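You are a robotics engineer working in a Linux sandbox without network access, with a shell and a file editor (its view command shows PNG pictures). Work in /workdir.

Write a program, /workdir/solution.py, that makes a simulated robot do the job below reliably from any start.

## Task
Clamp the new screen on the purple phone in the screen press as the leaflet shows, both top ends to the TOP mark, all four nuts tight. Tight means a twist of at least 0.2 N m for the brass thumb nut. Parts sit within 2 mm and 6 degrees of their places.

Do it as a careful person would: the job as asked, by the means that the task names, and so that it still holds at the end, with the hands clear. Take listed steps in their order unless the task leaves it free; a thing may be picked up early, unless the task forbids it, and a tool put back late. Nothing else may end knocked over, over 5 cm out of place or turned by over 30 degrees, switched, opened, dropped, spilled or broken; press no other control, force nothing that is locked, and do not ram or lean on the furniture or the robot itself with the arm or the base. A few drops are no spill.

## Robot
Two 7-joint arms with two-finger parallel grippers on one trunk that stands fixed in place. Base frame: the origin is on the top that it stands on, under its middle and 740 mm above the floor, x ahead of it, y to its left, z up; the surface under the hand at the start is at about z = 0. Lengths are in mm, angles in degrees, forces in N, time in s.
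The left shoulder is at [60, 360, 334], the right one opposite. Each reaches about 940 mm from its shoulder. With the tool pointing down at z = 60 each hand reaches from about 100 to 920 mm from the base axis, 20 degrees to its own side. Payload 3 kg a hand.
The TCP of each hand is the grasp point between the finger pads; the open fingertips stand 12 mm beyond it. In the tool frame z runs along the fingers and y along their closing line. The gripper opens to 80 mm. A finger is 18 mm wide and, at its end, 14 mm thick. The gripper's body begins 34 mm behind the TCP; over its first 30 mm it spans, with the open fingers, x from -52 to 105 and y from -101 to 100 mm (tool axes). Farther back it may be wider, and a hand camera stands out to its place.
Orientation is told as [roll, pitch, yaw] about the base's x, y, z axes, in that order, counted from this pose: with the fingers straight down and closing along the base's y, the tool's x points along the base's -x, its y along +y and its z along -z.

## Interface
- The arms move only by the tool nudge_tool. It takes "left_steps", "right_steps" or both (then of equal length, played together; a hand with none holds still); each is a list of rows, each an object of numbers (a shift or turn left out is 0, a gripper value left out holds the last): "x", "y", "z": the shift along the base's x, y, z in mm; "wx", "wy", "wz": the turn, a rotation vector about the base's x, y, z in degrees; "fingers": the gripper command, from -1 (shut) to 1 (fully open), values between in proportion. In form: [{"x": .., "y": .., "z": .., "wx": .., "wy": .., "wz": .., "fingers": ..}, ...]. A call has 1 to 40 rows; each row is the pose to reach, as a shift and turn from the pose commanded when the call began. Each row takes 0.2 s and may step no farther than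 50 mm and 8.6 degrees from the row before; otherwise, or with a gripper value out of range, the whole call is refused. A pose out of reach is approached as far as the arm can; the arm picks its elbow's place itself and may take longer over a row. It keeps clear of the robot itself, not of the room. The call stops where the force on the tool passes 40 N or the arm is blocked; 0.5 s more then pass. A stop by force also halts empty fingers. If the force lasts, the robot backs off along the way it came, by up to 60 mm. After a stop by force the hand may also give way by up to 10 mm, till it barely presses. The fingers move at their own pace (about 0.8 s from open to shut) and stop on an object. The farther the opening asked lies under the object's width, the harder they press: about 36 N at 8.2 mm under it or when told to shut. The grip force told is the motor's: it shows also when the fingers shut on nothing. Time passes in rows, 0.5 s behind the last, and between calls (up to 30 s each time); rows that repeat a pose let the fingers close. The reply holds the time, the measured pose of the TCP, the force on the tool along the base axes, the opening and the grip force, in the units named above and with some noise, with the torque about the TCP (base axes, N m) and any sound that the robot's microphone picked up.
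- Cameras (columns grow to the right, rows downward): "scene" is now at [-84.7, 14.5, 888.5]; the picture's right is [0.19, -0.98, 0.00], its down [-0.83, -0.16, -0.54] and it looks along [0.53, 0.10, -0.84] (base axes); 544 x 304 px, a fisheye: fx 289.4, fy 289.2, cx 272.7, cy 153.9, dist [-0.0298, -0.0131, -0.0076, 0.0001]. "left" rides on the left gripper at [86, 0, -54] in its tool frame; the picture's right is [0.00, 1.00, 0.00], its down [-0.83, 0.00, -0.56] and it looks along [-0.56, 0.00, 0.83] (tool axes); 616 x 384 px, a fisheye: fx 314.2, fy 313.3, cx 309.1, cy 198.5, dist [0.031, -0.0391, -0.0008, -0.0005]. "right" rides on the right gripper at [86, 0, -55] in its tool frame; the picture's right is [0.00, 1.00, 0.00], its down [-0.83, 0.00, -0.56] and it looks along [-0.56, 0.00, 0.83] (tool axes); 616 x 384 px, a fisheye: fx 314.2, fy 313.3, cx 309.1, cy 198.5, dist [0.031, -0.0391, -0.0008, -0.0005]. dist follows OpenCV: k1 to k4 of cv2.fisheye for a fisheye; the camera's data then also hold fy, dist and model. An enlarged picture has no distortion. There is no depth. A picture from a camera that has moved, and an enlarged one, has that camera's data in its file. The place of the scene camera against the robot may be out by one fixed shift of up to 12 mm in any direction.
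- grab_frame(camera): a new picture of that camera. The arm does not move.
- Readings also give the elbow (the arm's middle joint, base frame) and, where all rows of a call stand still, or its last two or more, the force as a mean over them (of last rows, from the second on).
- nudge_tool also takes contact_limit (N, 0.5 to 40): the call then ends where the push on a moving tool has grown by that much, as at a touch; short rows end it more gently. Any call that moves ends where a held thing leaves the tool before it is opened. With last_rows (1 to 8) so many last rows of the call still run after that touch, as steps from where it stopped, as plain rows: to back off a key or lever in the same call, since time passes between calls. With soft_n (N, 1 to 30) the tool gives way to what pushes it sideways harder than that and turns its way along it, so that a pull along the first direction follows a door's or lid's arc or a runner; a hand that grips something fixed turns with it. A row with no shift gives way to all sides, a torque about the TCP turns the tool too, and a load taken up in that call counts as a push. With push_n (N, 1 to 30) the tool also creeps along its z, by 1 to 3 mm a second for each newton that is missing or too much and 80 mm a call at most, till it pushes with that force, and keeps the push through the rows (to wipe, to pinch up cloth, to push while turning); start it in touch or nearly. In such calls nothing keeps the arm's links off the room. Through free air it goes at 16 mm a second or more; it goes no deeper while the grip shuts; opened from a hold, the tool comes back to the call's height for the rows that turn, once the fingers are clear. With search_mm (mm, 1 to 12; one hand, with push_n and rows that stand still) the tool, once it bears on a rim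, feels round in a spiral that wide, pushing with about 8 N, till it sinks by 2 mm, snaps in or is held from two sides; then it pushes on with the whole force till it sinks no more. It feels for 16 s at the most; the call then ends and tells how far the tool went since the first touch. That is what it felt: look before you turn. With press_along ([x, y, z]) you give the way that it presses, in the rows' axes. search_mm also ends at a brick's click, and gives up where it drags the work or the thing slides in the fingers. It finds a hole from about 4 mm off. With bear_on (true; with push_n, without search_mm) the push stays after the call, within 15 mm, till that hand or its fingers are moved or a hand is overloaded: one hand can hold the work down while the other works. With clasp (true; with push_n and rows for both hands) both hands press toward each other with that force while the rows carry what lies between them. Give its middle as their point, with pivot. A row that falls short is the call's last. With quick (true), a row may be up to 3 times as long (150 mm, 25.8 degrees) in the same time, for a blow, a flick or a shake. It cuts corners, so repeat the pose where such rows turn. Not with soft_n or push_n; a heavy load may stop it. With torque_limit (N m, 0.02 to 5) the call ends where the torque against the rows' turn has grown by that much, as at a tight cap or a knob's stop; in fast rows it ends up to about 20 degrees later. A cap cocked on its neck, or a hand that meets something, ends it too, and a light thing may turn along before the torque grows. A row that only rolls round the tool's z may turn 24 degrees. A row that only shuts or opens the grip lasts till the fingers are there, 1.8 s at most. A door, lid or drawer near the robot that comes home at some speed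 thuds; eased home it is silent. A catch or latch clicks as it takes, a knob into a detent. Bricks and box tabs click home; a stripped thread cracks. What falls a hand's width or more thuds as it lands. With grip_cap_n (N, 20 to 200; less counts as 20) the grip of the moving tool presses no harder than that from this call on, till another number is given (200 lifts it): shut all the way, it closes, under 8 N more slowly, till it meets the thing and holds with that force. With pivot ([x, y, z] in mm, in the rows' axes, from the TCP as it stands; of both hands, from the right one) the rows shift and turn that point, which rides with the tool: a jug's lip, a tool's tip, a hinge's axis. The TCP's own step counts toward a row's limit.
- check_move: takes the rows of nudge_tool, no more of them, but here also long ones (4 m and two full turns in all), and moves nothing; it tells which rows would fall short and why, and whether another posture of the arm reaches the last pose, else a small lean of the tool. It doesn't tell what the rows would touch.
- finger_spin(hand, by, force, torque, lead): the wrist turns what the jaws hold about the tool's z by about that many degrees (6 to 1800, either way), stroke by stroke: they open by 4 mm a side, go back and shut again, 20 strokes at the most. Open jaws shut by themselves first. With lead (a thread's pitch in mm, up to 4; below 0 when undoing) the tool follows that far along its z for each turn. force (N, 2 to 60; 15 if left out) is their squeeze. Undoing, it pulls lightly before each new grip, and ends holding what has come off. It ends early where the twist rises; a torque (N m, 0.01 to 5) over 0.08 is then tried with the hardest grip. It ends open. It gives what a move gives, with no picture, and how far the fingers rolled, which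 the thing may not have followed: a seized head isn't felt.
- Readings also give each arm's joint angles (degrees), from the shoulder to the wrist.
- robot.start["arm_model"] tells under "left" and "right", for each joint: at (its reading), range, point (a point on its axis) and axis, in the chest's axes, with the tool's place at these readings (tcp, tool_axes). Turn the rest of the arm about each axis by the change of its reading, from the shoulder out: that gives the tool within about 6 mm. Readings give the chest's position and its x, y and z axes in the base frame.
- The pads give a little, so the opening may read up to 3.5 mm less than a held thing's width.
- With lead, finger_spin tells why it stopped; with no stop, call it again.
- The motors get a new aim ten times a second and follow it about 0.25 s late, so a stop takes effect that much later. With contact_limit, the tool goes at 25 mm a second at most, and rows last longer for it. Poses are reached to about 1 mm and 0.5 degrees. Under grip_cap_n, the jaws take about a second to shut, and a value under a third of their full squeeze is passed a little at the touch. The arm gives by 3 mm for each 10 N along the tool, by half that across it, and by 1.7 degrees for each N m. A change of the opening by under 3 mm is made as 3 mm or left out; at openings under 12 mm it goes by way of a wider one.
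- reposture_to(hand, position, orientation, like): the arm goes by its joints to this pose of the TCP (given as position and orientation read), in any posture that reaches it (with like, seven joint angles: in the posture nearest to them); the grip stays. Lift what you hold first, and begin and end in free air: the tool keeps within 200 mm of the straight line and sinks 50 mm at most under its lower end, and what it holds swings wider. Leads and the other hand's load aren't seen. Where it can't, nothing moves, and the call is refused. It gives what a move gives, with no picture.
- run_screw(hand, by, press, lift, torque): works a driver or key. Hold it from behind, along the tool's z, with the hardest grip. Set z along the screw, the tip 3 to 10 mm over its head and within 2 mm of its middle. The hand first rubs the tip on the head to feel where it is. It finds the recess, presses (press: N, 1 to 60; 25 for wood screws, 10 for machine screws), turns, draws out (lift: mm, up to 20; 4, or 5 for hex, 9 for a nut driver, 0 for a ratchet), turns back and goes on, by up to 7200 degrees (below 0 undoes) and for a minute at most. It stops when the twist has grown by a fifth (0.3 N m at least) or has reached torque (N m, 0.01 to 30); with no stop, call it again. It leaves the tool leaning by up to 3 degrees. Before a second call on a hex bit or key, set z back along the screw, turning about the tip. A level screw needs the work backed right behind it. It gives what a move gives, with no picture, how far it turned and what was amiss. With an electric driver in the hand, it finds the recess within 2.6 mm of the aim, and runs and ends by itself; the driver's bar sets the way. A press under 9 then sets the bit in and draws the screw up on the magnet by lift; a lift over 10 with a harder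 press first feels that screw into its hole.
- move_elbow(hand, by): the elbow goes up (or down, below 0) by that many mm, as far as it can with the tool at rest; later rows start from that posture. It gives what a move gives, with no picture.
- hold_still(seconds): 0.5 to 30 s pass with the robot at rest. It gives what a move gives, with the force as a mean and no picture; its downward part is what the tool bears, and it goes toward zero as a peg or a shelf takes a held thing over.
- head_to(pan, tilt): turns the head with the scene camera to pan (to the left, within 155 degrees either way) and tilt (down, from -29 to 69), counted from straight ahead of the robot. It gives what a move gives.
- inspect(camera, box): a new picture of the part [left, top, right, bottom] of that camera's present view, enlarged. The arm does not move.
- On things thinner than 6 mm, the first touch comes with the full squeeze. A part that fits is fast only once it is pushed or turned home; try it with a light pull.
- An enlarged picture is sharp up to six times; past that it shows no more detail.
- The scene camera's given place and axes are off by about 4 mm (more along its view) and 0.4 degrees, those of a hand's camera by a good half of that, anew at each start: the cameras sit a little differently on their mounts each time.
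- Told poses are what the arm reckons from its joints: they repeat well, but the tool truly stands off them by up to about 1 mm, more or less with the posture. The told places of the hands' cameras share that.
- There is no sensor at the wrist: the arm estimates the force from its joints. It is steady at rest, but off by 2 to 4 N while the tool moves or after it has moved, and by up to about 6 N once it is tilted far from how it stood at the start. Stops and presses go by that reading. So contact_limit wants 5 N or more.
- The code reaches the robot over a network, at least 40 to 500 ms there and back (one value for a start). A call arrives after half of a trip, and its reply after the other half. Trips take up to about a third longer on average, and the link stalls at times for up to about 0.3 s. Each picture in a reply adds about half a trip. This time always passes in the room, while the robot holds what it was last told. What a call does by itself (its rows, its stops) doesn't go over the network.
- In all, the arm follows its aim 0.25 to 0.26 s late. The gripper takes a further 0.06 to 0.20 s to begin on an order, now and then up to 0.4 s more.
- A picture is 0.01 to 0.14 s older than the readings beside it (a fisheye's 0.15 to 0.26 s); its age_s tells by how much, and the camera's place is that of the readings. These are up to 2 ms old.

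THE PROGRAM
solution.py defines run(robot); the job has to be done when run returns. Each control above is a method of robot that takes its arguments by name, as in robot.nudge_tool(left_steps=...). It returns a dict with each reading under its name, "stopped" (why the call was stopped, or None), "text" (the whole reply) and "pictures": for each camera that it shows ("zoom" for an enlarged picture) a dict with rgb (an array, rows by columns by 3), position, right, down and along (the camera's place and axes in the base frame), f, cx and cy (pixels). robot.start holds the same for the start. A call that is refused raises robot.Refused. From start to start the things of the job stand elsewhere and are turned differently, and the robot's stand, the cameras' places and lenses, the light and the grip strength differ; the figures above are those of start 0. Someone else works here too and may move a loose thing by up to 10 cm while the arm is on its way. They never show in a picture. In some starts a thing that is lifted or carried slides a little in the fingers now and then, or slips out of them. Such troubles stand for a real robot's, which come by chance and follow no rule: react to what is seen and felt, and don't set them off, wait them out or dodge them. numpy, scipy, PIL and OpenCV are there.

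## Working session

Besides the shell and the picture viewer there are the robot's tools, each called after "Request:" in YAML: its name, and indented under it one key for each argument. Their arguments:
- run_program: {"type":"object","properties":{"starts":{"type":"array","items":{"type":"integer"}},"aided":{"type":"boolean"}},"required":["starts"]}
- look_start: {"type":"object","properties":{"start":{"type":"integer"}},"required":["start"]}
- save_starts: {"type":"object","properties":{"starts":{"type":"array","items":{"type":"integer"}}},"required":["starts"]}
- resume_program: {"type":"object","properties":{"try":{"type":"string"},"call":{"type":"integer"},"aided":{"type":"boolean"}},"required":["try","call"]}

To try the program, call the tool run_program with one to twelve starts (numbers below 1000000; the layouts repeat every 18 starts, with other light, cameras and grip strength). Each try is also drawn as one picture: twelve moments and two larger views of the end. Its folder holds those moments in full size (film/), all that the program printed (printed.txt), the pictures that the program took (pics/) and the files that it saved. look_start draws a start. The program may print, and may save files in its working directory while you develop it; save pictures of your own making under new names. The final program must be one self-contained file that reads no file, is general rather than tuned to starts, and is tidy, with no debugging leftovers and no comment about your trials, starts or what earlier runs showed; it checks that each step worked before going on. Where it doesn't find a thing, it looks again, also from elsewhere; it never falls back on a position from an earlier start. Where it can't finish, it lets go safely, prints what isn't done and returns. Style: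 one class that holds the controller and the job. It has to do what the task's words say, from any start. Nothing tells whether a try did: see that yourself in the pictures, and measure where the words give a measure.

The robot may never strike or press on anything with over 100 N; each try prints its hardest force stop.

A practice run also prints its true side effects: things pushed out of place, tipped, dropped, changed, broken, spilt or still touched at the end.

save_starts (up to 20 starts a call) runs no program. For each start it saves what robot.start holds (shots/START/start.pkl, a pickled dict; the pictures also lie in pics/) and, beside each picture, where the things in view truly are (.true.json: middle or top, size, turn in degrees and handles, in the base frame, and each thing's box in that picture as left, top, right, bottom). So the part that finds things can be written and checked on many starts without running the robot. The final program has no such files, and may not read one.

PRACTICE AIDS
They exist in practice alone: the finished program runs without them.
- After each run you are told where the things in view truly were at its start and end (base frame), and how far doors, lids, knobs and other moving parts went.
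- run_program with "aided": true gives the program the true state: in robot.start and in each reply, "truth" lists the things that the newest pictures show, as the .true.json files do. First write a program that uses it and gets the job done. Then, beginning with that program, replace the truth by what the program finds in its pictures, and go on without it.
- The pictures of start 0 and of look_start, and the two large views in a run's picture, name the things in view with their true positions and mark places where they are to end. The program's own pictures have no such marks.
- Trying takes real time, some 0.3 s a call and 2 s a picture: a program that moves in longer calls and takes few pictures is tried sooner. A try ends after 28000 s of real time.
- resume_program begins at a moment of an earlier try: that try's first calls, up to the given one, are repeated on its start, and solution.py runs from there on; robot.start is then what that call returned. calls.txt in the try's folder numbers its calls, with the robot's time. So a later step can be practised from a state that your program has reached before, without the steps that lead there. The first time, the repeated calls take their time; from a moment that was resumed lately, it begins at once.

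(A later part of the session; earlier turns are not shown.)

```bash
cd /workdir && ls && wc -l geo.py vis.py job.py solution.py
```

```text
_res.py
ba.pkl
ba.py
ba2.py
base.py
build.py
cal.pkl
dev.py
devtail.py
dv.py
exp.py
geo.py
job.py
main.py
mk.py
montage.py
pics
rep.py
runs
shots
solution.py
st.py
start0
summ.py
t1.py
t10.py
t11.py
t12.pkl
t12.py
t13.py
t14.py
t15.py
t15_0.pkl
t15_1.pkl
t15b.py
t15c.py
t2.py
t20.py
t3.py
t4.out
t4.py
t5.py
t6.py
t7.py
t8.py
t9.py
tri.py
v
vis.py
   158 geo.py
   443 vis.py
   949 job.py
  1653 solution.py
  3203 total
```

```bash
cd /workdir && cat geo.py build.py devtail.py st.py mk.py summ.py rep.py
```

```text
"""Clamps a new screen on the phone in the screen press, in the order of the leaflet.

Lengths are in mm and angles in degrees. A pose is a 4x4 matrix. A solid is a prism with rounded
corners: (pose, half sizes, corner radius). A part's own frame lies at its middle, x along its length
(toward its top end) and z up. The press's frame lies on the middle of its bed, x toward the TOP mark.
"""
import contextlib
import functools
import heapq
import itertools
from types import SimpleNamespace

import cv2
import numpy as np
from scipy.optimize import least_squares
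from scipy.spatial.transform import Rotation

# ---------------------------------------------------------------------------------------- dimensions

# Length, width, height and corner radius.
SIZE = {'phone': (132, 64, 8, 9), 'screen': (132, 64, 2, 9), 'pad': (116, 50, 10, 4), 'bar': (128, 22, 10, 0),
        'sleeve': (14, 14, 22, 7), 'washer': (20, 20, 3, 10), 'nut': (26, 26, 15, 13)}
BORE = {'sleeve': 3.5, 'washer': 3.3, 'nut': 3.3, 'bar': 3.5}
# The middle and the half sizes of the phone's battery, board and chip, and of the screen's label.
MARKINGS = {'phone': [((-11.7, 0), 35, 25), ((43, 0), 14, 25), ((43, -9), 8, 11)], 'screen': [((48, 0), 7, 15)]}
ROUND = ('sleeve', 'washer', 'nut')
NUT_HEAD, THREAD_RUN, PITCH, TORQUE = 10, 6.3, 1, 0.3
MAT_TOP, BED_TOP, PLATE_TOP, GUIDE_TOP, STUD_TOP = 3, 16.5, -1.5, 12, 43
STUDS = ((38, 52), (-38, -52), (38, -52), (-38, 52))
PEGS, PEG_TOP = [(x, 122) for x in (-90, -30, 30, 90)] + [(x, 107) for x in (145, 197, 249, 301)], 12
LEAFLET_WIDTH, LEAFLET_SLOPE = 420, 57

# ------------------------------------------------------------------------------------------ geometry

UP = np.array([0., 0., 1.])


def shift(x=0., y=0., z=0.):
    pose = np.eye(4)
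    pose[:3, 3] = x, y, z
    return pose


def turn(x=0., y=0., z=0.):
    """The pose of a rotation vector."""
    pose = np.eye(4)
    pose[:3, :3] = cv2.Rodrigues(np.radians([float(x), float(y), float(z)]))[0]
    return pose


def inverse(pose):
    result = np.eye(4)
    result[:3, :3] = pose[:3, :3].T
    result[:3, 3] = -pose[:3, 3] @ pose[:3, :3]
    return result


def apply(pose, points):
    return np.asarray(points, float) @ pose[:3, :3].T + pose[:3, 3]


def place_of(pose):
    return pose[:3, 3].copy()


def moved(pose, by=(0, 0, 0), rotation=(0, 0, 0)):
    """The pose shifted, and turned about its own origin, along the axes of the outer frame."""
    result = turn(*rotation) @ pose
    result[:3, 3] = pose[:3, 3] + by
    return result


def rotation_between(start, end):
    return Rotation.from_matrix(end[:3, :3] @ start[:3, :3].T).as_rotvec(degrees=True)


def unit(vectors):
    vectors = np.asarray(vectors, float)
    return vectors / np.maximum(np.linalg.norm(vectors, axis=-1, keepdims=True), 1e-9)


def angle(a, b):
    return float(np.degrees(np.arccos(np.clip(unit(a) @ unit(b), -1, 1))))


def heading(vector):
    return float(np.degrees(np.arctan2(vector[1], vector[0])))


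def wrap(degrees):
    return (degrees + 180) % 360 - 180


def box(xs, ys, zs, radius=0, pose=np.eye(4)):
    """The solid that spans three ranges in the frame of pose."""
    ranges = np.array([xs, ys, zs], float)
    return pose @ shift(*ranges.mean(1)), np.abs(ranges[:, 1] - ranges[:, 0]) / 2, radius


def part_solid(kind, pose):
    return pose, np.array(SIZE[kind][:3]) / 2, SIZE[kind][3]


def distance(solid, points):
    """Signed distance of points from a solid."""
    pose, half, radius = solid
    over = np.abs((points - pose[:3, 3]) @ pose[:3, :3]) - half
    x, y, z = over[..., 0] + radius, over[..., 1] + radius, over[..., 2]
    side = np.hypot(np.maximum(x, 0), np.maximum(y, 0)) + np.minimum(np.maximum(x, y), 0) - radius
    return np.hypot(np.maximum(side, 0), np.maximum(z, 0)) + np.minimum(np.maximum(side, z), 0)


def hidden(points, eye, solids):
    """Which points a solid hides from the eye."""
    sight = points[:, None] + unit(eye - points)[:, None] * np.r_[2:30:1.5, 30:130:3][:, None]
    result = np.zeros(len(points), bool)
    for solid in solids:
        result |= (distance(solid, sight) < 0).any(1)
    return result


def height_span(kind, pose):
    """The lowest and the highest z of a part."""
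    half, along = np.array(SIZE[kind][:3]) / 2, np.abs(pose[2, :3])
    reach = half[0] * np.hypot(*along[:2]) + half[2] * along[2] if kind in ROUND else half @ along
    return pose[2, 3] - reach, pose[2, 3] + reach


def press_solids(pose):
    solids = [box((-95, 95), (-67.5, 67.5), (-BED_TOP, 0), 5, pose)]
    for x, y in STUDS:
        i, j = np.sign(x), np.sign(y)
        solids += [box((x - 3, x + 3), (y - 3, y + 3), (0, STUD_TOP), 3, pose),
                   box((66.3 * i, 71.3 * i), (20.5 * j, 37.3 * j), (0, GUIDE_TOP), 0, pose),
                   box((54.5 * i, 71.3 * i), (32.3 * j, 37.3 * j), (0, GUIDE_TOP), 0, pose)]
    return solids


def mat_solid(press):
    return box((-335, 335), (-100, 178), (-BED_TOP, MAT_TOP - BED_TOP), 5, press)


def peg_solids(press):
    return [box((x - 3, x + 3), (y - 3, y + 3), (-BED_TOP, PEG_TOP - BED_TOP), 3, press) for x, y in PEGS]


def leaflet_solid(pose):
    return box((0, 8), (-LEAFLET_WIDTH / 2, LEAFLET_WIDTH / 2), (0, 315), 0, pose @ turn(y=90 - LEAFLET_SLOPE))


def levelled(pose):
    return shift(*pose[:3, 3]) @ turn(z=heading(pose[:3, 0]))


# The foot and the bracket of the post that carries the head, and the feet of the arms; then what stands on them.
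ROBOT_FEET = [box((-52, 52), (-52, 52), (0, 55), 52), box((-95, 78), (-33, 33), (75, 125)),
              *[box((-95, 150), (y - 110, y + 110), (0, 50), 50) for y in (-360, 360)]]
ROBOT_UPRIGHTS = [box((-95, 35), (-38, 38), (0, 700)), *[box((-20, 140), (y - 80, y + 80), (0, 420), 80) for y in (-360, 360)]]
import sys
def body(f): return ''.join(l for l in open(f) if not l.startswith(('from geo import','from vis import')))
s=open('geo.py').read().rstrip()+'\n\n\n'+body('vis.py').rstrip()+'\n\n\n'+body('job.py')
for f in sys.argv[1:]: s+='\n\n'+open(f).read()
open('solution.py','w').write(s)
compile(s,'solution.py','exec'); print(len(s.splitlines()),'lines')
import sys, time as _t, pickle as _pk, traceback as _tb
np.set_printoptions(suppress=True,precision=2,linewidth=200)
_print=print
def print(*a,**k):
    if 'file' not in k:
        _print('PRINT',*a,file=_LOG,flush=True)
        if not str(a[0]).startswith(('Not','The','calls')): return
    _print(*[str(x)[:70] for x in a] if 'file' not in k else a,**k)
_LOG=open('log.txt','w')
def log(*a): print(*a,file=_LOG,flush=True)
def desc(p): return '%s yaw %.1f tilt %.1f'%(place_of(p),heading(p[:3,0]),angle(p[:3,2],UP))
def tdesc(p): y,l=yaw_and_lean(p); return '%s yaw %.1f lean %s'%(place_of(p),y,l[:2])
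def err(a,b): return 'd%s r%s'%(place_of(a)-place_of(b),rotation_between(b,a))
_N={'calls':0,'pics':0}
C=ScreenClamping
def wrapm(name,before=None,after=None):
    f=getattr(C,name)
    def g(self,*a,**k):
        if before: before(self,*a,**k)
        t=_t.process_time()
        r=f(self,*a,**k)
        if after: after(self,r,_t.process_time()-t,*a,**k)
        return r
    setattr(C,name,g)
_P={}
def _watch(s):
    for t in s.reading.get('truth',[]):
        if 'press base' in t['name'] or 'phone body' in t['name'] and t['centre'][2]==21:
            c=np.array(t['centre'][:2])
            if np.abs(c-_P.setdefault('c',c)).max()>1.5: log('PRINT-ish PRESS MOVED',_P['c'],c); _P['c']=c
def _call(self,r,dt,control,**k):
    _N['calls']+=1; h=self.hand
    if control in('inspect','grab_frame'):
        _N['pics']+=1; _watch(self); log('   #%d %s %s'%(_N['calls'],control,k)); return
    if h and h+'_position' in r:
        o={a:b for a,b in k.items() if 'steps' not in a}
        log('   #%d t%.0f %s %s %s p%s o%s F%s w%.1f g%.0f el%s q7=%.0f q4=%.0f%s'%(_N['calls'],r['time'],control,h[0],o or '',r[h+'_position'],r[h+'_orientation'],r[h+'_ft_force'],r[h+'_grip_width'],r[h+'_grasp_force'],[round(v) for v in r[h+'_elbow']],r[h+'_joint angles'][6],r[h+'_joint angles'][3],' STOP '+r['stopped'].replace('the force on the tool','F')[:90] if r['stopped'] else ''))
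        extra=[l for l in r['text'].split('\n') if not l.startswith(('time','left_','right_','chest','head pan'))]
        extra=[l for l in extra if "joints allow" not in l and not l.startswith(('stops so far','stopped in row'))]
        if extra: log('      TEXT',extra)
wrapm('call',after=_call)
def _reach(self,r,dt,poses):
    _N['calls']+=1
    if not r: log('   #%d out of reach'%_N['calls'],tdesc(poses[-1]),self.robot_text)
_cm=None
def _truth(self,kind,place):
    T=[t for t in self.reading.get('truth',[]) if {'phone':'body'}.get(kind,kind) in t['name'].split()[-1]]
    if not T: return ''
    t=min(T,key=lambda t:np.linalg.norm(np.array(t['centre'])-place)); return ' TRUE %s yaw %s tilt %s'%(t['centre'],t['yaw'],t['tilt'])
wrapm('in_reach',after=_reach)
wrapm('calibrate',after=lambda s,r,dt,h:log('CAL',h,err(s.mount_error[h],np.eye(4)),desc(s.press_seen_by[h]),'%.1fs'%dt))
wrapm('take_stock',after=lambda s,r,dt,*a:log('STOCK %.1fs'%dt,*['\n     %s %s %.2f'%(p.kind,desc(p.pose),p.score)+_truth(s,p.kind,place_of(p.pose)) for p in r]))
wrapm('feasible',after=lambda s,ok,dt,r:log('PLAN',ok,r.part.kind,'direct' if r.direct else 'staging',r.hand,'cost %.2f pick %s put %s'%(r.cost,tdesc(r.part.pose@r.grasp),tdesc(r.target@r.grasp))))
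_G={}
wrapm('sight_in_hand',before=lambda s,c:_G.update(g=s.grasp),after=lambda s,r,dt,c:log('INHAND',s.held.kind,err(DOWN@inverse(s.grasp),DOWN@inverse(_G['g'])),'now',desc(DOWN@inverse(s.grasp))))
wrapm('sight_press',after=lambda s,r,dt,c:log('PRESS',err(r,s.press_seen_by[s.hand])))
wrapm('feel_down',after=lambda s,r,dt,g,*a,**k:log('FELT',err(s.tool(),g)))
_fit=fit
def fit(cams,kind,pose,reach,spread,occ=()):
    r=_fit(cams,kind,pose,reach,spread,occ)
    import sys
    who=sys._getframe(1).f_code.co_name
    if who not in('locate','sight_seat'): log('  fit',who,kind,'%.2f'%r[1],err(r[0],pose))
    return r
def _save(self,tag):
    st={k:v for k,v in vars(self).items() if k not in('robot','reading')}
    st['lens']={n:SimpleNamespace(**{**vars(c),'image':np.zeros(c.image.shape[:2]+(0,))}) for n,c in self.lens.items()}
    for p in st['parts']: p.camera=None
    _pk.dump(st,open('state_%d.pkl'%_N['calls'],'wb')); log('=====',tag,'call',_N['calls'])
wrapm('persist',before=lambda s,a,*r:_save(s,'%s %s'%(a.__name__,[x if isinstance(x,str) else x[:2,3] for x in r])))
wrapm('recover',before=lambda s:_save(s,'recover'))
wrapm('sight_seat',after=lambda s,r,dt,k,*a:log('SEAT',k,None if r is None else err(r,np.eye(4))))
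wrapm('note',after=lambda s,r,dt,k,p,sc,c:sys._getframe(2).f_code.co_name=='look_for_dropped' and log('DROPPED',k,desc(p),sc,_truth(s,k,place_of(p))))
class _Robot:
    def __init__(s,r): s._r=r; s.start=r.start; s.Refused=r.Refused
    def __getattr__(s,n):
        f=getattr(s._r,n)
        if n!='check_move': return f
        def g(**k):
            r=f(**k); C.robot_text=r['text'][:250]; return r
        return g
RESUME=None
SKIP=0
_agenda=C.agenda
C.agenda=lambda s:_agenda(s)[SKIP:]
def job(j): j.run()
def run(robot):
    robot=_Robot(robot); t0=_t.time()
    try:
        if RESUME:
            j=C.__new__(C); vars(j).update(_pk.loads(RESUME)); j.robot,j.reading=robot,dict(robot.start)
        else: j=C(robot)
        job(j)
    except Exception:
        log(_tb.format_exc()); _print(_tb.format_exc()[-150:])
    print('calls',_N,'cpu %.0f real %.0f'%(_t.process_time(),_t.time()-t0))
from job import *
import pickle
np.set_printoptions(suppress=True,precision=2,linewidth=170)
def desc(p): return '%s yaw %.1f tilt %.1f'%(place_of(p),heading(p[:3,0]),angle(p[:3,2],UP))
def tdesc(p): y,l=yaw_and_lean(p); return '%s yaw %.1f lean %s'%(place_of(p),y,l[:2])
def state(f):
    j=ScreenClamping.__new__(ScreenClamping); vars(j).update(pickle.load(open(f,'rb'))); return j
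import sys,subprocess
# mk.py state.pkl : dev build that resumes from a saved state
open('_res.py','w').write('RESUME=%r\n'%open(sys.argv[1],'rb').read())
subprocess.run(['python','build.py','devtail.py','exp.py','_res.py'])
import sys,glob,re
for d in sorted(glob.glob('runs/%s_start*'%sys.argv[1]),key=lambda d:int(d.split('start')[1])):
    try: L=open(d+'/log.txt').read().split('\n')
    except Exception: print(d,'no log'); continue
    step='';out=[]
    for i,l in enumerate(L):
        if l.startswith('=====') and 'recover' not in l and 'lambda' not in l: step=re.sub(r"array|[\[\]\(\)' ]|install|\.",'',l[6:].replace(' call ','@'))
        if l.startswith('PRINT') and 'calls' not in l or 'Error' in l: out.append('  L%d %s: %s'%(i+1,step,l[6:100].replace('; the commanded pose','|').split('|')[0]))
    print(d.split('/')[1]); 
    prev=None
    for o in out:
        k=o.split(': ',1)[1]
        if k!=prev: print(o)
        prev=k
class F:
    def __init__(s,n): s.n=n; s.s=open(n).read()
    def __call__(s,a,b,n=1):
        assert s.s.count(a)==n,(s.s.count(a),a); s.s=s.s.replace(a,b); s.w()
    def between(s,a,b,new):
        assert s.s.count(a)==1,(s.s.count(a),a)
        i=s.s.index(a); j=s.s.index(b,i+1) if b else len(s.s); s.s=s.s[:i]+new+s.s[j:]; s.w()
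    def w(s): open(s.n,'w').write(s.s)
```

```bash
cd /workdir && cat vis.py
```

```text
from geo import *
# -------------------------------------------------------------------------------------------- vision


def make_camera(picture):
    """A picture with its lens and its pose (x right, y down, z along the view)."""
    pose = shift(*picture['position'])
    pose[:3, :3] = Rotation.from_matrix(np.array([picture[k] for k in ('right', 'down', 'along')]).T).as_matrix()
    return SimpleNamespace(pose=pose, focus=np.array([picture['f'], picture.get('fy', picture['f'])]),
                           centre=np.array([picture['cx'], picture['cy']]), fisheye=picture.get('dist'),
                           image=cv2.GaussianBlur(np.asarray(picture['rgb'], np.float32), (0, 0), 0.8))


def posed(camera, pose):
    return SimpleNamespace(**{**vars(camera), 'pose': pose})


def project(camera, points):
    local = (np.asarray(points, float) - camera.pose[:3, 3]) @ camera.pose[:3, :3]
    if camera.fisheye is None:
        scale = 1 / np.maximum(local[..., 2], 1e-3)
    else:
        radius = np.hypot(local[..., 0], local[..., 1])
        theta = np.arctan2(radius, local[..., 2])
        scale = theta * np.polyval(np.r_[camera.fisheye[::-1], 1], np.minimum(theta, 1.3) ** 2) / np.maximum(radius, 1e-9)
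    return local[..., :2] * scale[..., None] * camera.focus + camera.centre


def in_picture(camera, pixels, margin=2):
    return ((pixels >= margin) & (pixels <= np.array(camera.image.shape[1::-1]) - 1 - margin)).all(-1)


def in_view(camera, place, occluders):
    return in_picture(camera, project(camera, place), 40) and not hidden(place[None], place_of(camera.pose), occluders)[0]


def sample(camera, pixels):
    pixels = pixels.astype(np.float32)
    return cv2.remap(camera.image, pixels[..., 0], pixels[..., 1], cv2.INTER_LINEAR, borderMode=cv2.BORDER_REPLICATE)


def drop_to(eye, points, z):
    """Where the lines of sight through the points meet the height z."""
    return eye + (points - eye) * ((z - eye[2]) / (points[..., 2:] - eye[2]))


def top_view(camera, centre, half, step):
    """The picture laid onto the level plane through centre: rows along x, columns along y."""
    i, j = np.ceil(np.asarray(half) / step * np.ones(2)).astype(int)
    xs, ys = np.meshgrid(np.arange(-i, i + 1) * step, np.arange(-j, j + 1) * step, indexing='ij')
    points = np.stack([xs, ys, np.zeros_like(xs)], -1) + centre
    pixels = project(camera, points)
    blur = 0.35 * step * camera.focus[0] / np.linalg.norm(camera.pose[:3, 3] - centre)
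    if blur > 0.8:
        camera = SimpleNamespace(image=cv2.GaussianBlur(camera.image, (0, 0), blur))
    return sample(camera, pixels), points, in_picture(camera, pixels)


def colour_mask(colour, image):
    red, green, blue = np.moveaxis(image + 3, -1, 0)
    if colour == 'red':
        return (red > 1.6 * green) & (red > 1.55 * blue) & (blue > 0.6 * green)
    if colour == 'yellow':
        return ((blue < 0.46 * green) | (green > 225) & (blue < 0.8 * green)) & (red < 1.75 * green) & (red > 0.9 * green)
    if colour == 'purple':
        return (blue > 1.35 * green) & (red > 1.08 * green)
    if colour == 'green':
        return (green > 1.4 * red) & (green > 1.12 * blue)
    return np.max([red, green, blue], 0) < 1.42 * np.min([red, green, blue], 0)


COLOUR = {'phone': 'purple', 'screen': 'grey', 'pad': 'yellow', 'bar': 'red', 'sleeve': 'grey', 'washer': 'grey',
          'nut': 'yellow'}
SEEN, SURE = 0.5, 0.66  # the least score of a fit that counts, and of one that is acted on
NEAR, FAR = (10, 10, 3, 6, 6, 5), (10, 10, 2, 1, 1, 5)  # how freely a resting part is fitted, from a hand and from the head
YAWS = np.arange(-5, 6, 2.5)


# An edge model has a row for each sample: its point, its tangent, and the normals of the wall and the cap that meet there.
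def line(start, end, count, wall=(0, 0, 0), cap=UP):
    start, end = np.array(start, float), np.array(end, float)
    points = start + (np.arange(count)[:, None] + 0.5) / count * (end - start)
    return np.stack(np.broadcast_arrays(points, unit(end - start), np.array(wall, float), np.array(cap, float)), 1)


def circle(radius, z, count, cap=1, wall=1, x=0., y=0.):
    around = (np.arange(count) + 0.5) * 2 * np.pi / count
    out = np.stack([np.cos(around), np.sin(around), np.zeros(count)], 1)
    return np.stack(np.broadcast_arrays(out * radius + (x, y, z), np.cross(UP, out), out * wall, UP * cap), 1)


def rectangle(half_x, half_y, z, corner, counts, cap=1, middle=(0, 0)):
    x, y = half_x - corner, half_y - corner
    edges = np.concatenate([edge for s in (-1, 1) for edge in (
        line((-x, s * half_y, z), (x, s * half_y, z), counts[0], (0, s, 0), UP * cap),
        line((s * half_x, -y, z), (s * half_x, y, z), counts[1], (s, 0, 0), UP * cap))])
    edges[:, 0, :2] += middle
    return edges


def edge_model(kind):
    """The sharp edges of a thing, and its cylinders (x, y, radius, lower z, upper z)."""
    if kind == 'leaflet':
        half, rise = LEAFLET_WIDTH / 2, 110 * np.array([np.cos(np.radians(LEAFLET_SLOPE)), 0, np.sin(np.radians(LEAFLET_SLOPE))])
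        return np.concatenate([line((0, -half, 0), (0, half, 0), 30)]
                              + [line((0, y, 0), rise + (0, y, 0), 18) for y in (-half, half)]), []
    if kind == 'press':
        edges = [rectangle(59, 26, 0, 2, (20, 10)), rectangle(94.5, 67.4, PLATE_TOP, 8, (16, 12))]
        for x, y in STUDS:
            i, j = np.sign(x), np.sign(y)
            edges += [circle(2, STUD_TOP, 8, x=x, y=y),
                      line((71.3 * i, 36.5 * j, GUIDE_TOP), (71.3 * i, 21.5 * j, GUIDE_TOP), 5, cap=(-i, 0, 0)),
                      line((70.5 * i, 37.2 * j, GUIDE_TOP), (55.5 * i, 37.2 * j, GUIDE_TOP), 5, cap=(0, -j, 0)),
                      line((71.3 * i, 36.5 * j, PLATE_TOP), (71.3 * i, 21.5 * j, PLATE_TOP), 5, cap=(i, 0, 0)),
                      line((70.5 * i, 37.2 * j, PLATE_TOP), (55.5 * i, 37.2 * j, PLATE_TOP), 5, cap=(0, j, 0))]
        return np.concatenate(edges), [(x, y, 2.97, 12, 41) for x, y in STUDS]
    length, width, height, corner = SIZE[kind]
    top = height / 2
    if kind in ROUND:
        radius = corner * {'nut': 0.98, 'sleeve': 1.005, 'washer': 0.995}[kind]
        bottom = top - NUT_HEAD if kind == 'nut' else -top
        edges = [circle(radius, top, 36), circle(radius, bottom, 36, -1),
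                 circle(BORE[kind], top, 20, 1, 0), circle(BORE[kind], -top, 20, -1, 0)]
        return np.concatenate(edges), [] if kind == 'washer' else [(0, 0, radius, bottom, top)]
    rim = top - (kind == 'phone')  # the phone's edges are bevelled
    edges = [rectangle(length / 2, width / 2, rim * cap, corner + 1, (20, 8), cap) for cap in (1, -1)]
    edges += [rectangle(x, y, top, 1.5, (int(x / 3), int(y / 1.5)), middle=middle) for middle, x, y in MARKINGS.get(kind, ())]
    if kind == 'bar':
        edges += [circle(BORE[kind], top * cap, 12, cap, 0, x) for cap in (1, -1) for x in (-52, 52)]
    return np.concatenate(edges), []


EDGES = {kind: edge_model(kind) for kind in (*SIZE, 'press', 'leaflet')}


def visible_edges(kind, pose, eye, occluders=()):
    """Points and tangents, in the thing's frame, of the edges that the eye sees."""
    edges, cylinders = EDGES[kind]
    local_eye = apply(inverse(pose), eye)
    facing = np.einsum('nkj,nj->nk', edges[:, 2:], unit(local_eye - edges[:, 0]))
    seen = [edges[facing.max(1) > np.where(edges[:, 2].any(1), 0, 0.12)]]
    for x, y, radius, low, high in cylinders:
        toward = (local_eye - (x, y, 0)) * (1, 1, 0)
        if np.linalg.norm(toward) > 0.2 * np.linalg.norm(local_eye):
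            lean = radius / np.linalg.norm(toward)
            for side in (-1, 1):
                foot = (x, y, 0) + radius * (lean * unit(toward) + side * np.sqrt(1 - lean ** 2) * np.cross(UP, unit(toward)))
                seen.append(line(foot + UP * low, foot + UP * high, 16 if kind == 'sleeve' else 8))
    seen = np.concatenate(seen)
    seen = seen[~hidden(apply(pose, seen[:, 0]), eye, occluders)]
    return seen[:, 0], seen[:, 1]


def match_edges(camera, pose, points, tangents, reach):
    """For each edge sample the picture's edge across it: pixel, normal and strength (0 where there is none)."""
    pixels = project(camera, apply(pose, points))
    along = unit(project(camera, apply(pose, points + 0.1 * tangents)) - pixels)
    normals = along[:, ::-1] * (-1, 1)
    offsets = np.arange(-np.ceil(reach) - 1, np.ceil(reach) + 1.1, 0.5)
    across = pixels[:, None] + offsets[:, None] * normals[:, None]
    profile = np.mean([sample(camera, across + k * along[:, None]) for k in (-2, -1, 0, 1, 2)], 0)
    contrast = np.linalg.norm(profile[:, 4:] - profile[:, :-4], axis=2) / np.sqrt(profile[:, 2:-2].mean(2) + 10)
    before, here, after = contrast[:, :-2], contrast[:, 1:-1], contrast[:, 2:]
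    nearness = np.exp(-(offsets[3:-3] / reach) ** 2 * 1.5)
    merit = np.where((here >= before) & (here > after) & (here > 0.35), here / (here + 1.2) * nearness, 0)
    rows, best = np.arange(len(points)), merit.argmax(1)
    before, here, after = before[rows, best], here[rows, best], after[rows, best]
    offset = offsets[best + 3] + 0.25 * (before - after) / np.minimum(before - 2 * here + after, -1e-6)
    strength = np.where((merit[rows, best] > 0) & in_picture(camera, pixels, 4), np.minimum(here / 1.0, 1), 0)
    return pixels + normals * np.clip(offset, -reach, reach)[:, None], normals, strength


def fit(cameras, kind, pose, reach, spread, occluders=()):
    """Draws a pose onto the edges in the pictures; returns it and the share of its edges that are there.

    reach is how far off the edges may be, spread how far the pose may be: along and about x, y and z.
    """
    start, stiffness = pose, 1 / np.asarray(spread, float) ** 2
    scales = [camera.focus[0] / np.linalg.norm(place_of(camera.pose) - place_of(pose)) for camera in cameras]
    score = 0
    for share in (1, 0.7, 0.5, 0.3, 0.15, 0):
        if share in (1, 0.5, 0.15):
            models = [visible_edges(kind, pose, place_of(camera.pose), occluders) for camera in cameras]
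        found = [(camera, points, max(2.5, share * reach * scale), *match_edges(camera, pose, points, tangents, max(2.5, share * reach * scale)))
                 for camera, scale, (points, tangents) in zip(cameras, scales, models) if len(points)]
        if not found:
            return start, 0

        def errors(trial):
            return np.concatenate([((project(c, apply(trial, p)) - q) * n).sum(1) for c, p, _, q, n, _ in found])

        strength = np.concatenate([f[5] for f in found])
        tolerance = np.concatenate([np.full(len(f[1]), f[2] / 3) for f in found])
        for _ in range(3):
            error = errors(pose)
            slope = np.stack([errors(moved(pose, d[:3], d[3:])) - error for d in np.eye(6) * 0.01], 1) / 0.01
            weight = strength / (1 + (error / tolerance) ** 2) / (2 * tolerance) ** 2
            drift = np.r_[place_of(pose) - place_of(start), rotation_between(start, pose)]
            step = -np.linalg.solve(slope.T @ (slope * weight[:, None]) + np.diag(stiffness),
                                    slope.T @ (weight * error) + stiffness * drift)
            pose = moved(pose, step[:3], step[3:])
        framed = np.concatenate([in_picture(f[0], f[3], 4) for f in found])
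        slack = np.concatenate([np.full(len(f[1]), max(1.0, 0.3 * scale)) for f, scale in zip(found, scales)])
        score = (strength * np.exp(-0.5 * (errors(pose) / slack) ** 2)).sum() / max(framed.sum(), 0.6 * len(framed), 25)
    return pose, float(score)


def slide_templates(camera, kind, poses, radius, step, occluders=()):
    """Slides each pose level through the picture, by up to radius; returns (merit, best place), the best first."""
    eye = place_of(camera.pose)
    centre = np.mean([place_of(pose) for pose in poses], 0)
    templates = []
    for pose in poses:
        points, tangents = visible_edges(kind, pose, eye, occluders)
        flat = drop_to(eye, apply(pose, points), centre[2])
        along = drop_to(eye, apply(pose, points + 0.1 * tangents), centre[2]) - flat
        bins = np.round(np.arctan2(along[:, 0], -along[:, 1]) / np.pi * 8).astype(int) % 8
        templates.append((np.round((flat - centre)[:, :2] / step).astype(int), bins))
    slide = int(np.ceil(radius / step))
    half = min(max(np.abs(cells).max(initial=0) for cells, _ in templates), 300) + slide + 1
    image, _, valid = top_view(camera, centre, half * step, step)
    middle = image.shape[0] // 2
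    image = np.sqrt(image + 10)
    by_x, by_y = cv2.Sobel(image, -1, 0, 1), cv2.Sobel(image, -1, 1, 0)
    total = np.sqrt((by_x ** 2 + by_y ** 2).sum(2)) + 1e-6
    response = []
    for direction in np.arange(8) * np.pi / 8:
        part = np.linalg.norm(by_x * np.cos(direction) + by_y * np.sin(direction), axis=2)
        edge = (part / total) ** 8 * total ** 2 / (total ** 2 + 2.5 ** 2) * valid
        response.append(cv2.GaussianBlur(cv2.dilate(edge.astype(np.float32), np.ones((3, 3))), (0, 0), 0.7))
    results = []
    for pose, (cells, bins) in zip(poses, templates):
        merit = np.zeros((2 * slide + 1,) * 2, np.float32)
        for (i, j), k in zip(cells + middle, bins):
            if slide <= min(i, j) and max(i, j) + slide < image.shape[0]:
                merit += response[k][i - slide:i + slide + 1, j - slide:j + slide + 1]
        best = np.array(np.unravel_index(merit.argmax(), merit.shape)) - slide
        results.append((merit.max() / max(len(cells), 25), shift(*best * step * (eye[2] - pose[2, 3]) / (eye[2] - centre[2])) @ pose))
    return sorted(results, key=lambda result: -result[0])


def colour_share(camera, kind, pose, occluders=()):
    """How much of a part's upper side has the part's colour."""
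    half, eye = np.array(SIZE[kind][:3]) / 2, place_of(camera.pose)
    around = np.linspace(0, 2 * np.pi, 24, endpoint=False)
    ring = np.stack([np.cos(around), np.sin(around), np.zeros(24)], 1)
    if kind in ROUND:
        points = 0.75 * half * ring + UP * half * np.sign(apply(inverse(pose), eye)[2]) * (0.3 if kind == 'nut' else 0.6)
    elif kind == 'phone':
        points = np.stack([np.repeat([-56, -53, 53, 56], 6), np.tile(np.linspace(-20, 20, 6), 4), np.full(24, 3)], 1)
    else:
        points = half * (ring * (0.7, 0.5, 0) + UP * 0.5 * np.sign(pose[2, 2]))
    points = apply(pose, points)
    pixels = project(camera, points)
    seen = in_picture(camera, pixels) & ~hidden(points, eye, occluders)
    share = colour_mask(COLOUR[kind], sample(camera, pixels[None])[0])[seen].sum() / max(seen.sum(), 1)
    return min(1, 2 * share) if kind == 'phone' else share


def stands_out(camera, kind, pose):
    """The share of a part's outline at which it is lighter than what lies round it."""
    pixels = project(camera, apply(pose, EDGES[kind][0][:, 0]))
    hull = cv2.convexHull(pixels.astype(np.float32))[:, 0]
    along = np.r_[0, np.cumsum(np.linalg.norm(np.roll(hull, -1, 0) - hull, axis=1))]
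    outline = np.stack([np.interp(np.linspace(0, along[-1], 32), along, np.r_[c, c[0]]) for c in hull.T], 1)
    middle = outline.mean(0)
    within, without = sample(camera, middle + (outline - middle) * np.array([0.7, 1.35])[:, None, None])
    return np.mean((within[:, 2] > 1.1 * without[:, 2]) | (within[:, 0] > 1.15 * without[:, 0]))


def locate(camera, kind, poses, radius, spread, occluders=(), tries=4):
    """The best fit of a thing near one of the given poses, and its score from 0 to 1."""
    pixel = np.linalg.norm(place_of(camera.pose) - place_of(poses[0])) / camera.focus[0]
    step = max(0.6 if kind in ROUND else 1.0, 0.8 * pixel) * (2 if kind == 'leaflet' else 1)
    best = poses[0], 0
    for _, pose in slide_templates(camera, kind, poses, radius, step, occluders)[:tries]:
        pose, score = fit([camera], kind, pose, 2.5 * step, spread, occluders)
        if kind in COLOUR:
            score *= min(1, 0.3 + colour_share(camera, kind, pose, occluders))
        if kind == 'sleeve' and abs(pose[2, 2]) < 0.7:  # on its side it has few marks to be known by
            score *= min(1, 1.3 * stands_out(camera, kind, pose)) * min(1, score / 0.85) ** 2
        if score > best[1]:
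            best = pose, score
        if score > 0.92:
            break
    return best


def resting_poses(kind, eye, place, floors, yaws=()):
    """The ways in which a part may rest on the floors, on the line of sight through place."""
    if kind in ROUND:
        leans = {'sleeve': [(90, 10, 180)], 'washer': [(15, 60, 360)],
                 'nut': [(20, 45, 360), (40, 30, 360), (90, 20, 360), (180, 360, 360)]}[kind]
        turns = [np.eye(4)] + [turn(z=yaw) @ turn(y=lean) for lean, step, end in leans for yaw in range(0, end, step)]
    else:
        other_way = {'bar': [turn(x=90)], 'pad': []}.get(kind, [turn(z=180)])
        turns = [turn(z=yaw) @ way for way in (np.eye(4), *other_way) for yaw in yaws]
    return [shift(*drop_to(eye, place, floor - height_span(kind, pose)[0])) @ pose for floor in floors for pose in turns]


def leaning_poses(kind, eye, place, floor, yaws):
    """The ways in which a long part may lean on something, on the line of sight through place."""
    leans = [(0, y) for y in (-26, -16, -8, 8, 16, 26)] + [(x, 0) for x in (-35, -18, 18, 35)]
    turns = [turn(z=yaw + way) @ turn(x, y) for yaw in yaws for x, y in leans for way in ((0, 180) if kind in MARKINGS else (0,))]
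    return [shift(*drop_to(eye, place, floor + 4 - height_span(kind, pose)[0])) @ pose for pose in turns]


def find_part(camera, kind, place, radius, yaws, floors, occluders):
    """The best fit of a resting part near a place, and its score."""
    eye = place_of(camera.pose)
    near = eye[2] < 500
    best = locate(camera, kind, resting_poses(kind, eye, place, floors, yaws), radius, NEAR if near else FAR, occluders)
    if near and kind not in ROUND and best[1] < 0.82:
        wider = np.arange(min(yaws) - 5, max(yaws) + 6, 5)
        pose, _ = locate(camera, kind, leaning_poses(kind, eye, place, floors[0], wider), radius + 5, NEAR, occluders, 8)
        best = max(best, locate(camera, kind, [pose], 3, NEAR, occluders), key=lambda result: result[1])
    pose, score = best
    shown = len(visible_edges(kind, pose, eye, occluders)[0]) / len(visible_edges(kind, pose, eye)[0])
    return pose, score * min(1, 0.25 + shown)


def patch_mask(kind, image, valid):
    """The cells of a top view that have the look of a kind of thing."""
    light, mask = image.mean(2), colour_mask(COLOUR.get(kind, 'grey'), image)
    usual = np.median(light[valid])
    if kind == 'sleeve':
        mask &= light > 1.25 * np.maximum(cv2.medianBlur(light.astype(np.uint8), 51), 0.8 * usual)
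    elif kind in ('washer', 'screen', 'press'):
        mask = (light < 0.62 * usual) & (image.max(2) - image.min(2) < 0.25 * usual)
        mask = cv2.morphologyEx(mask.astype(np.uint8), cv2.MORPH_OPEN, np.ones((4, 4) if kind == 'washer' else (11, 11)))
    return cv2.morphologyEx((mask & valid).astype(np.uint8), cv2.MORPH_CLOSE, np.ones((3, 3)))


def blank_out(mask, corner, eye, solid):
    """Clears the cells of a top view (1 mm each, the first at corner) that a solid covers."""
    pose, half, _ = solid
    outline = apply(pose, (half + 2) * list(itertools.product((-1, 1), repeat=3)))
    if outline[:, 2].max() < eye[2] - 10:
        cells = np.round(drop_to(eye, outline, corner[2]) - corner)[:, 1::-1].astype(np.int32)
        cv2.fillConvexPoly(mask, cv2.convexHull(cells), 0)


def detect(camera, kind, centre, half, floors=None, occluders=()):
    """Every thing of a kind in a patch of the table, as (pose, score); floors tells what it may rest on at a place."""
    eye, found = place_of(camera.pose), []
    area = 6200 if kind == 'press' else SIZE[kind][0] * SIZE[kind][1]
    image, points, valid = top_view(camera, np.array([centre[0], centre[1], 14]), half, 1)
    if not valid.any():
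        return found
    mask = patch_mask(kind, image, valid)
    for solid in occluders:
        blank_out(mask, points[0, 0], eye, solid)
    for _ in range(15):
        _, labels, stats, _ = cv2.connectedComponentsWithStats(mask)
        sizes = stats[1:, cv2.CC_STAT_AREA] * (stats[1:, cv2.CC_STAT_AREA] < 4 * area)
        if sizes.max(initial=0) < 0.15 * area:
            break
        patch = labels == sizes.argmax() + 1
        middle, sides, yaw = cv2.minAreaRect(points[patch][:, :2].astype(np.float32))
        place = np.array([*middle, 14])
        yaws = yaw + 90 * (sides[1] > sides[0]) + YAWS
        if kind == 'press':
            pose, score = locate(camera, kind, [shift(*place) @ turn(z=yaw) for yaw in yaws], 10, (20, 20, 20, .5, .5, 5))
        else:
            radius = 10 + abs(max(sides) - SIZE[kind][0]) / 2
            pose, score = find_part(camera, kind, place, radius, yaws, floors(place), occluders)
        if score > SEEN and in_picture(camera, project(camera, place_of(pose)), 15):
            found.append((pose, score))
            for solid in press_solids(pose) if kind == 'press' else [part_solid(kind, pose)]:
                blank_out(mask, points[0, 0], eye, solid)
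        if mask[patch].mean() > 0.9:
            mask[patch] = 0
    return found


def on_floor(camera, kind, pose, floors, slack):
    """A pose laid flat on the nearest floor, if it lies that close to it."""
    heights = np.array(floors) + SIZE[kind][2] / 2
    z = heights[np.abs(heights - pose[2, 3]).argmin()]
    if abs(z - pose[2, 3]) > slack or angle(pose[:3, 2], UP) > slack + 0.5:
        return pose
    return moved(levelled(pose), drop_to(place_of(camera.pose), place_of(pose), z) - place_of(pose))


def at_rest(camera, kind, pose, floors, sharp):
    """A fitted pose put in order: upper side up where both are alike, and flat on its floor where it may well be."""
    if pose[2, 2] < 0 and (kind != 'nut' or not sharp):
        pose = pose @ turn(x=180)
    if kind in ROUND:
        tilt = angle(pose[:3, 2], UP)
        pose = shift(*pose[:3, 3]) @ turn(z=heading(pose[:3, 2])) @ turn(y=tilt * (tilt > 4))
    pose = on_floor(camera, kind, pose, floors, 2.5 if sharp else 25)
    if kind in MARKINGS and green_share(camera, pose @ turn(z=180)) > green_share(camera, pose):
        pose = pose @ turn(z=180)
    return pose


def patch_colours(camera, pose, xs, ys, z):
    """The colours of a level rectangle in the frame of pose, as far as it is in the picture."""
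    pixels = project(camera, apply(pose, list(itertools.product(np.arange(*xs, 0.5), np.arange(*ys, 0.5), [z]))))
    return sample(camera, pixels[None])[0][in_picture(camera, pixels)]


def green_share(camera, pose):
    """The phone has its green board, and the screen its green label, at the top end."""
    colours = patch_colours(camera, pose, (25, 58), (-22, 22), 1)
    return colour_mask('green', colours).sum() / max(len(colours), 1)


def lettering(camera, press):
    """How much dark print the press's plate has where the TOP mark belongs."""
    light = patch_colours(camera, press, (74, 92), (-6, 6), PLATE_TOP).mean(1)
    return 1 - np.percentile(light, 5) / np.median(light) if len(light) else 0


def hand_eye(cameras, presses, occluders):
    """The error of a hand camera's mount, and the press's pose, from its fits in pictures from several sides."""
    start = levelled(presses[0])
    start[:3, 3] = *np.mean([press[:2, 3] for press in presses], 0), BED_TOP
    # The unknowns: the mount's error, the press's shift and turn, and the arm's own small error at each picture.
    spread = np.r_[3, 3, 3, .25, .25, .25, 20, 20, 5, np.tile([.15, .15, .15, .03, .03, .03], len(cameras))]

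    def unpack(x):
        error = shift(*x[:3]) @ turn(*x[3:6])
        views = [posed(camera, moved(camera.pose @ error, e[:3], e[3:])) for camera, e in zip(cameras, x[9:].reshape(-1, 6))]
        return error, moved(start, (*x[6:8], 0), UP * x[8]), views

    def residuals(x):
        _, press, views = unpack(x)
        misses = np.concatenate([((project(view, apply(press, points)) - pixels) * normals).sum(1) * strength
                                 for view, (points, pixels, normals, strength) in zip(views, matches)]) / tolerance
        return np.r_[np.sign(misses) * np.sqrt(np.log1p(misses ** 2)), x / spread]

    x, views = np.zeros(len(spread)), cameras
    for tolerance in (10, 2, 0.7, 0.5):
        matches = []
        for view, press in zip(views, presses):
            points, tangents = visible_edges('press', press, place_of(view.pose), occluders)
            matches.append((points, *match_edges(view, press, points, tangents, max(2.5, min(2 * tolerance, 4)))))
        x = least_squares(residuals, x, max_nfev=25).x
        error, press, views = unpack(x)
        presses = [press] * len(views)
    return error, press
```

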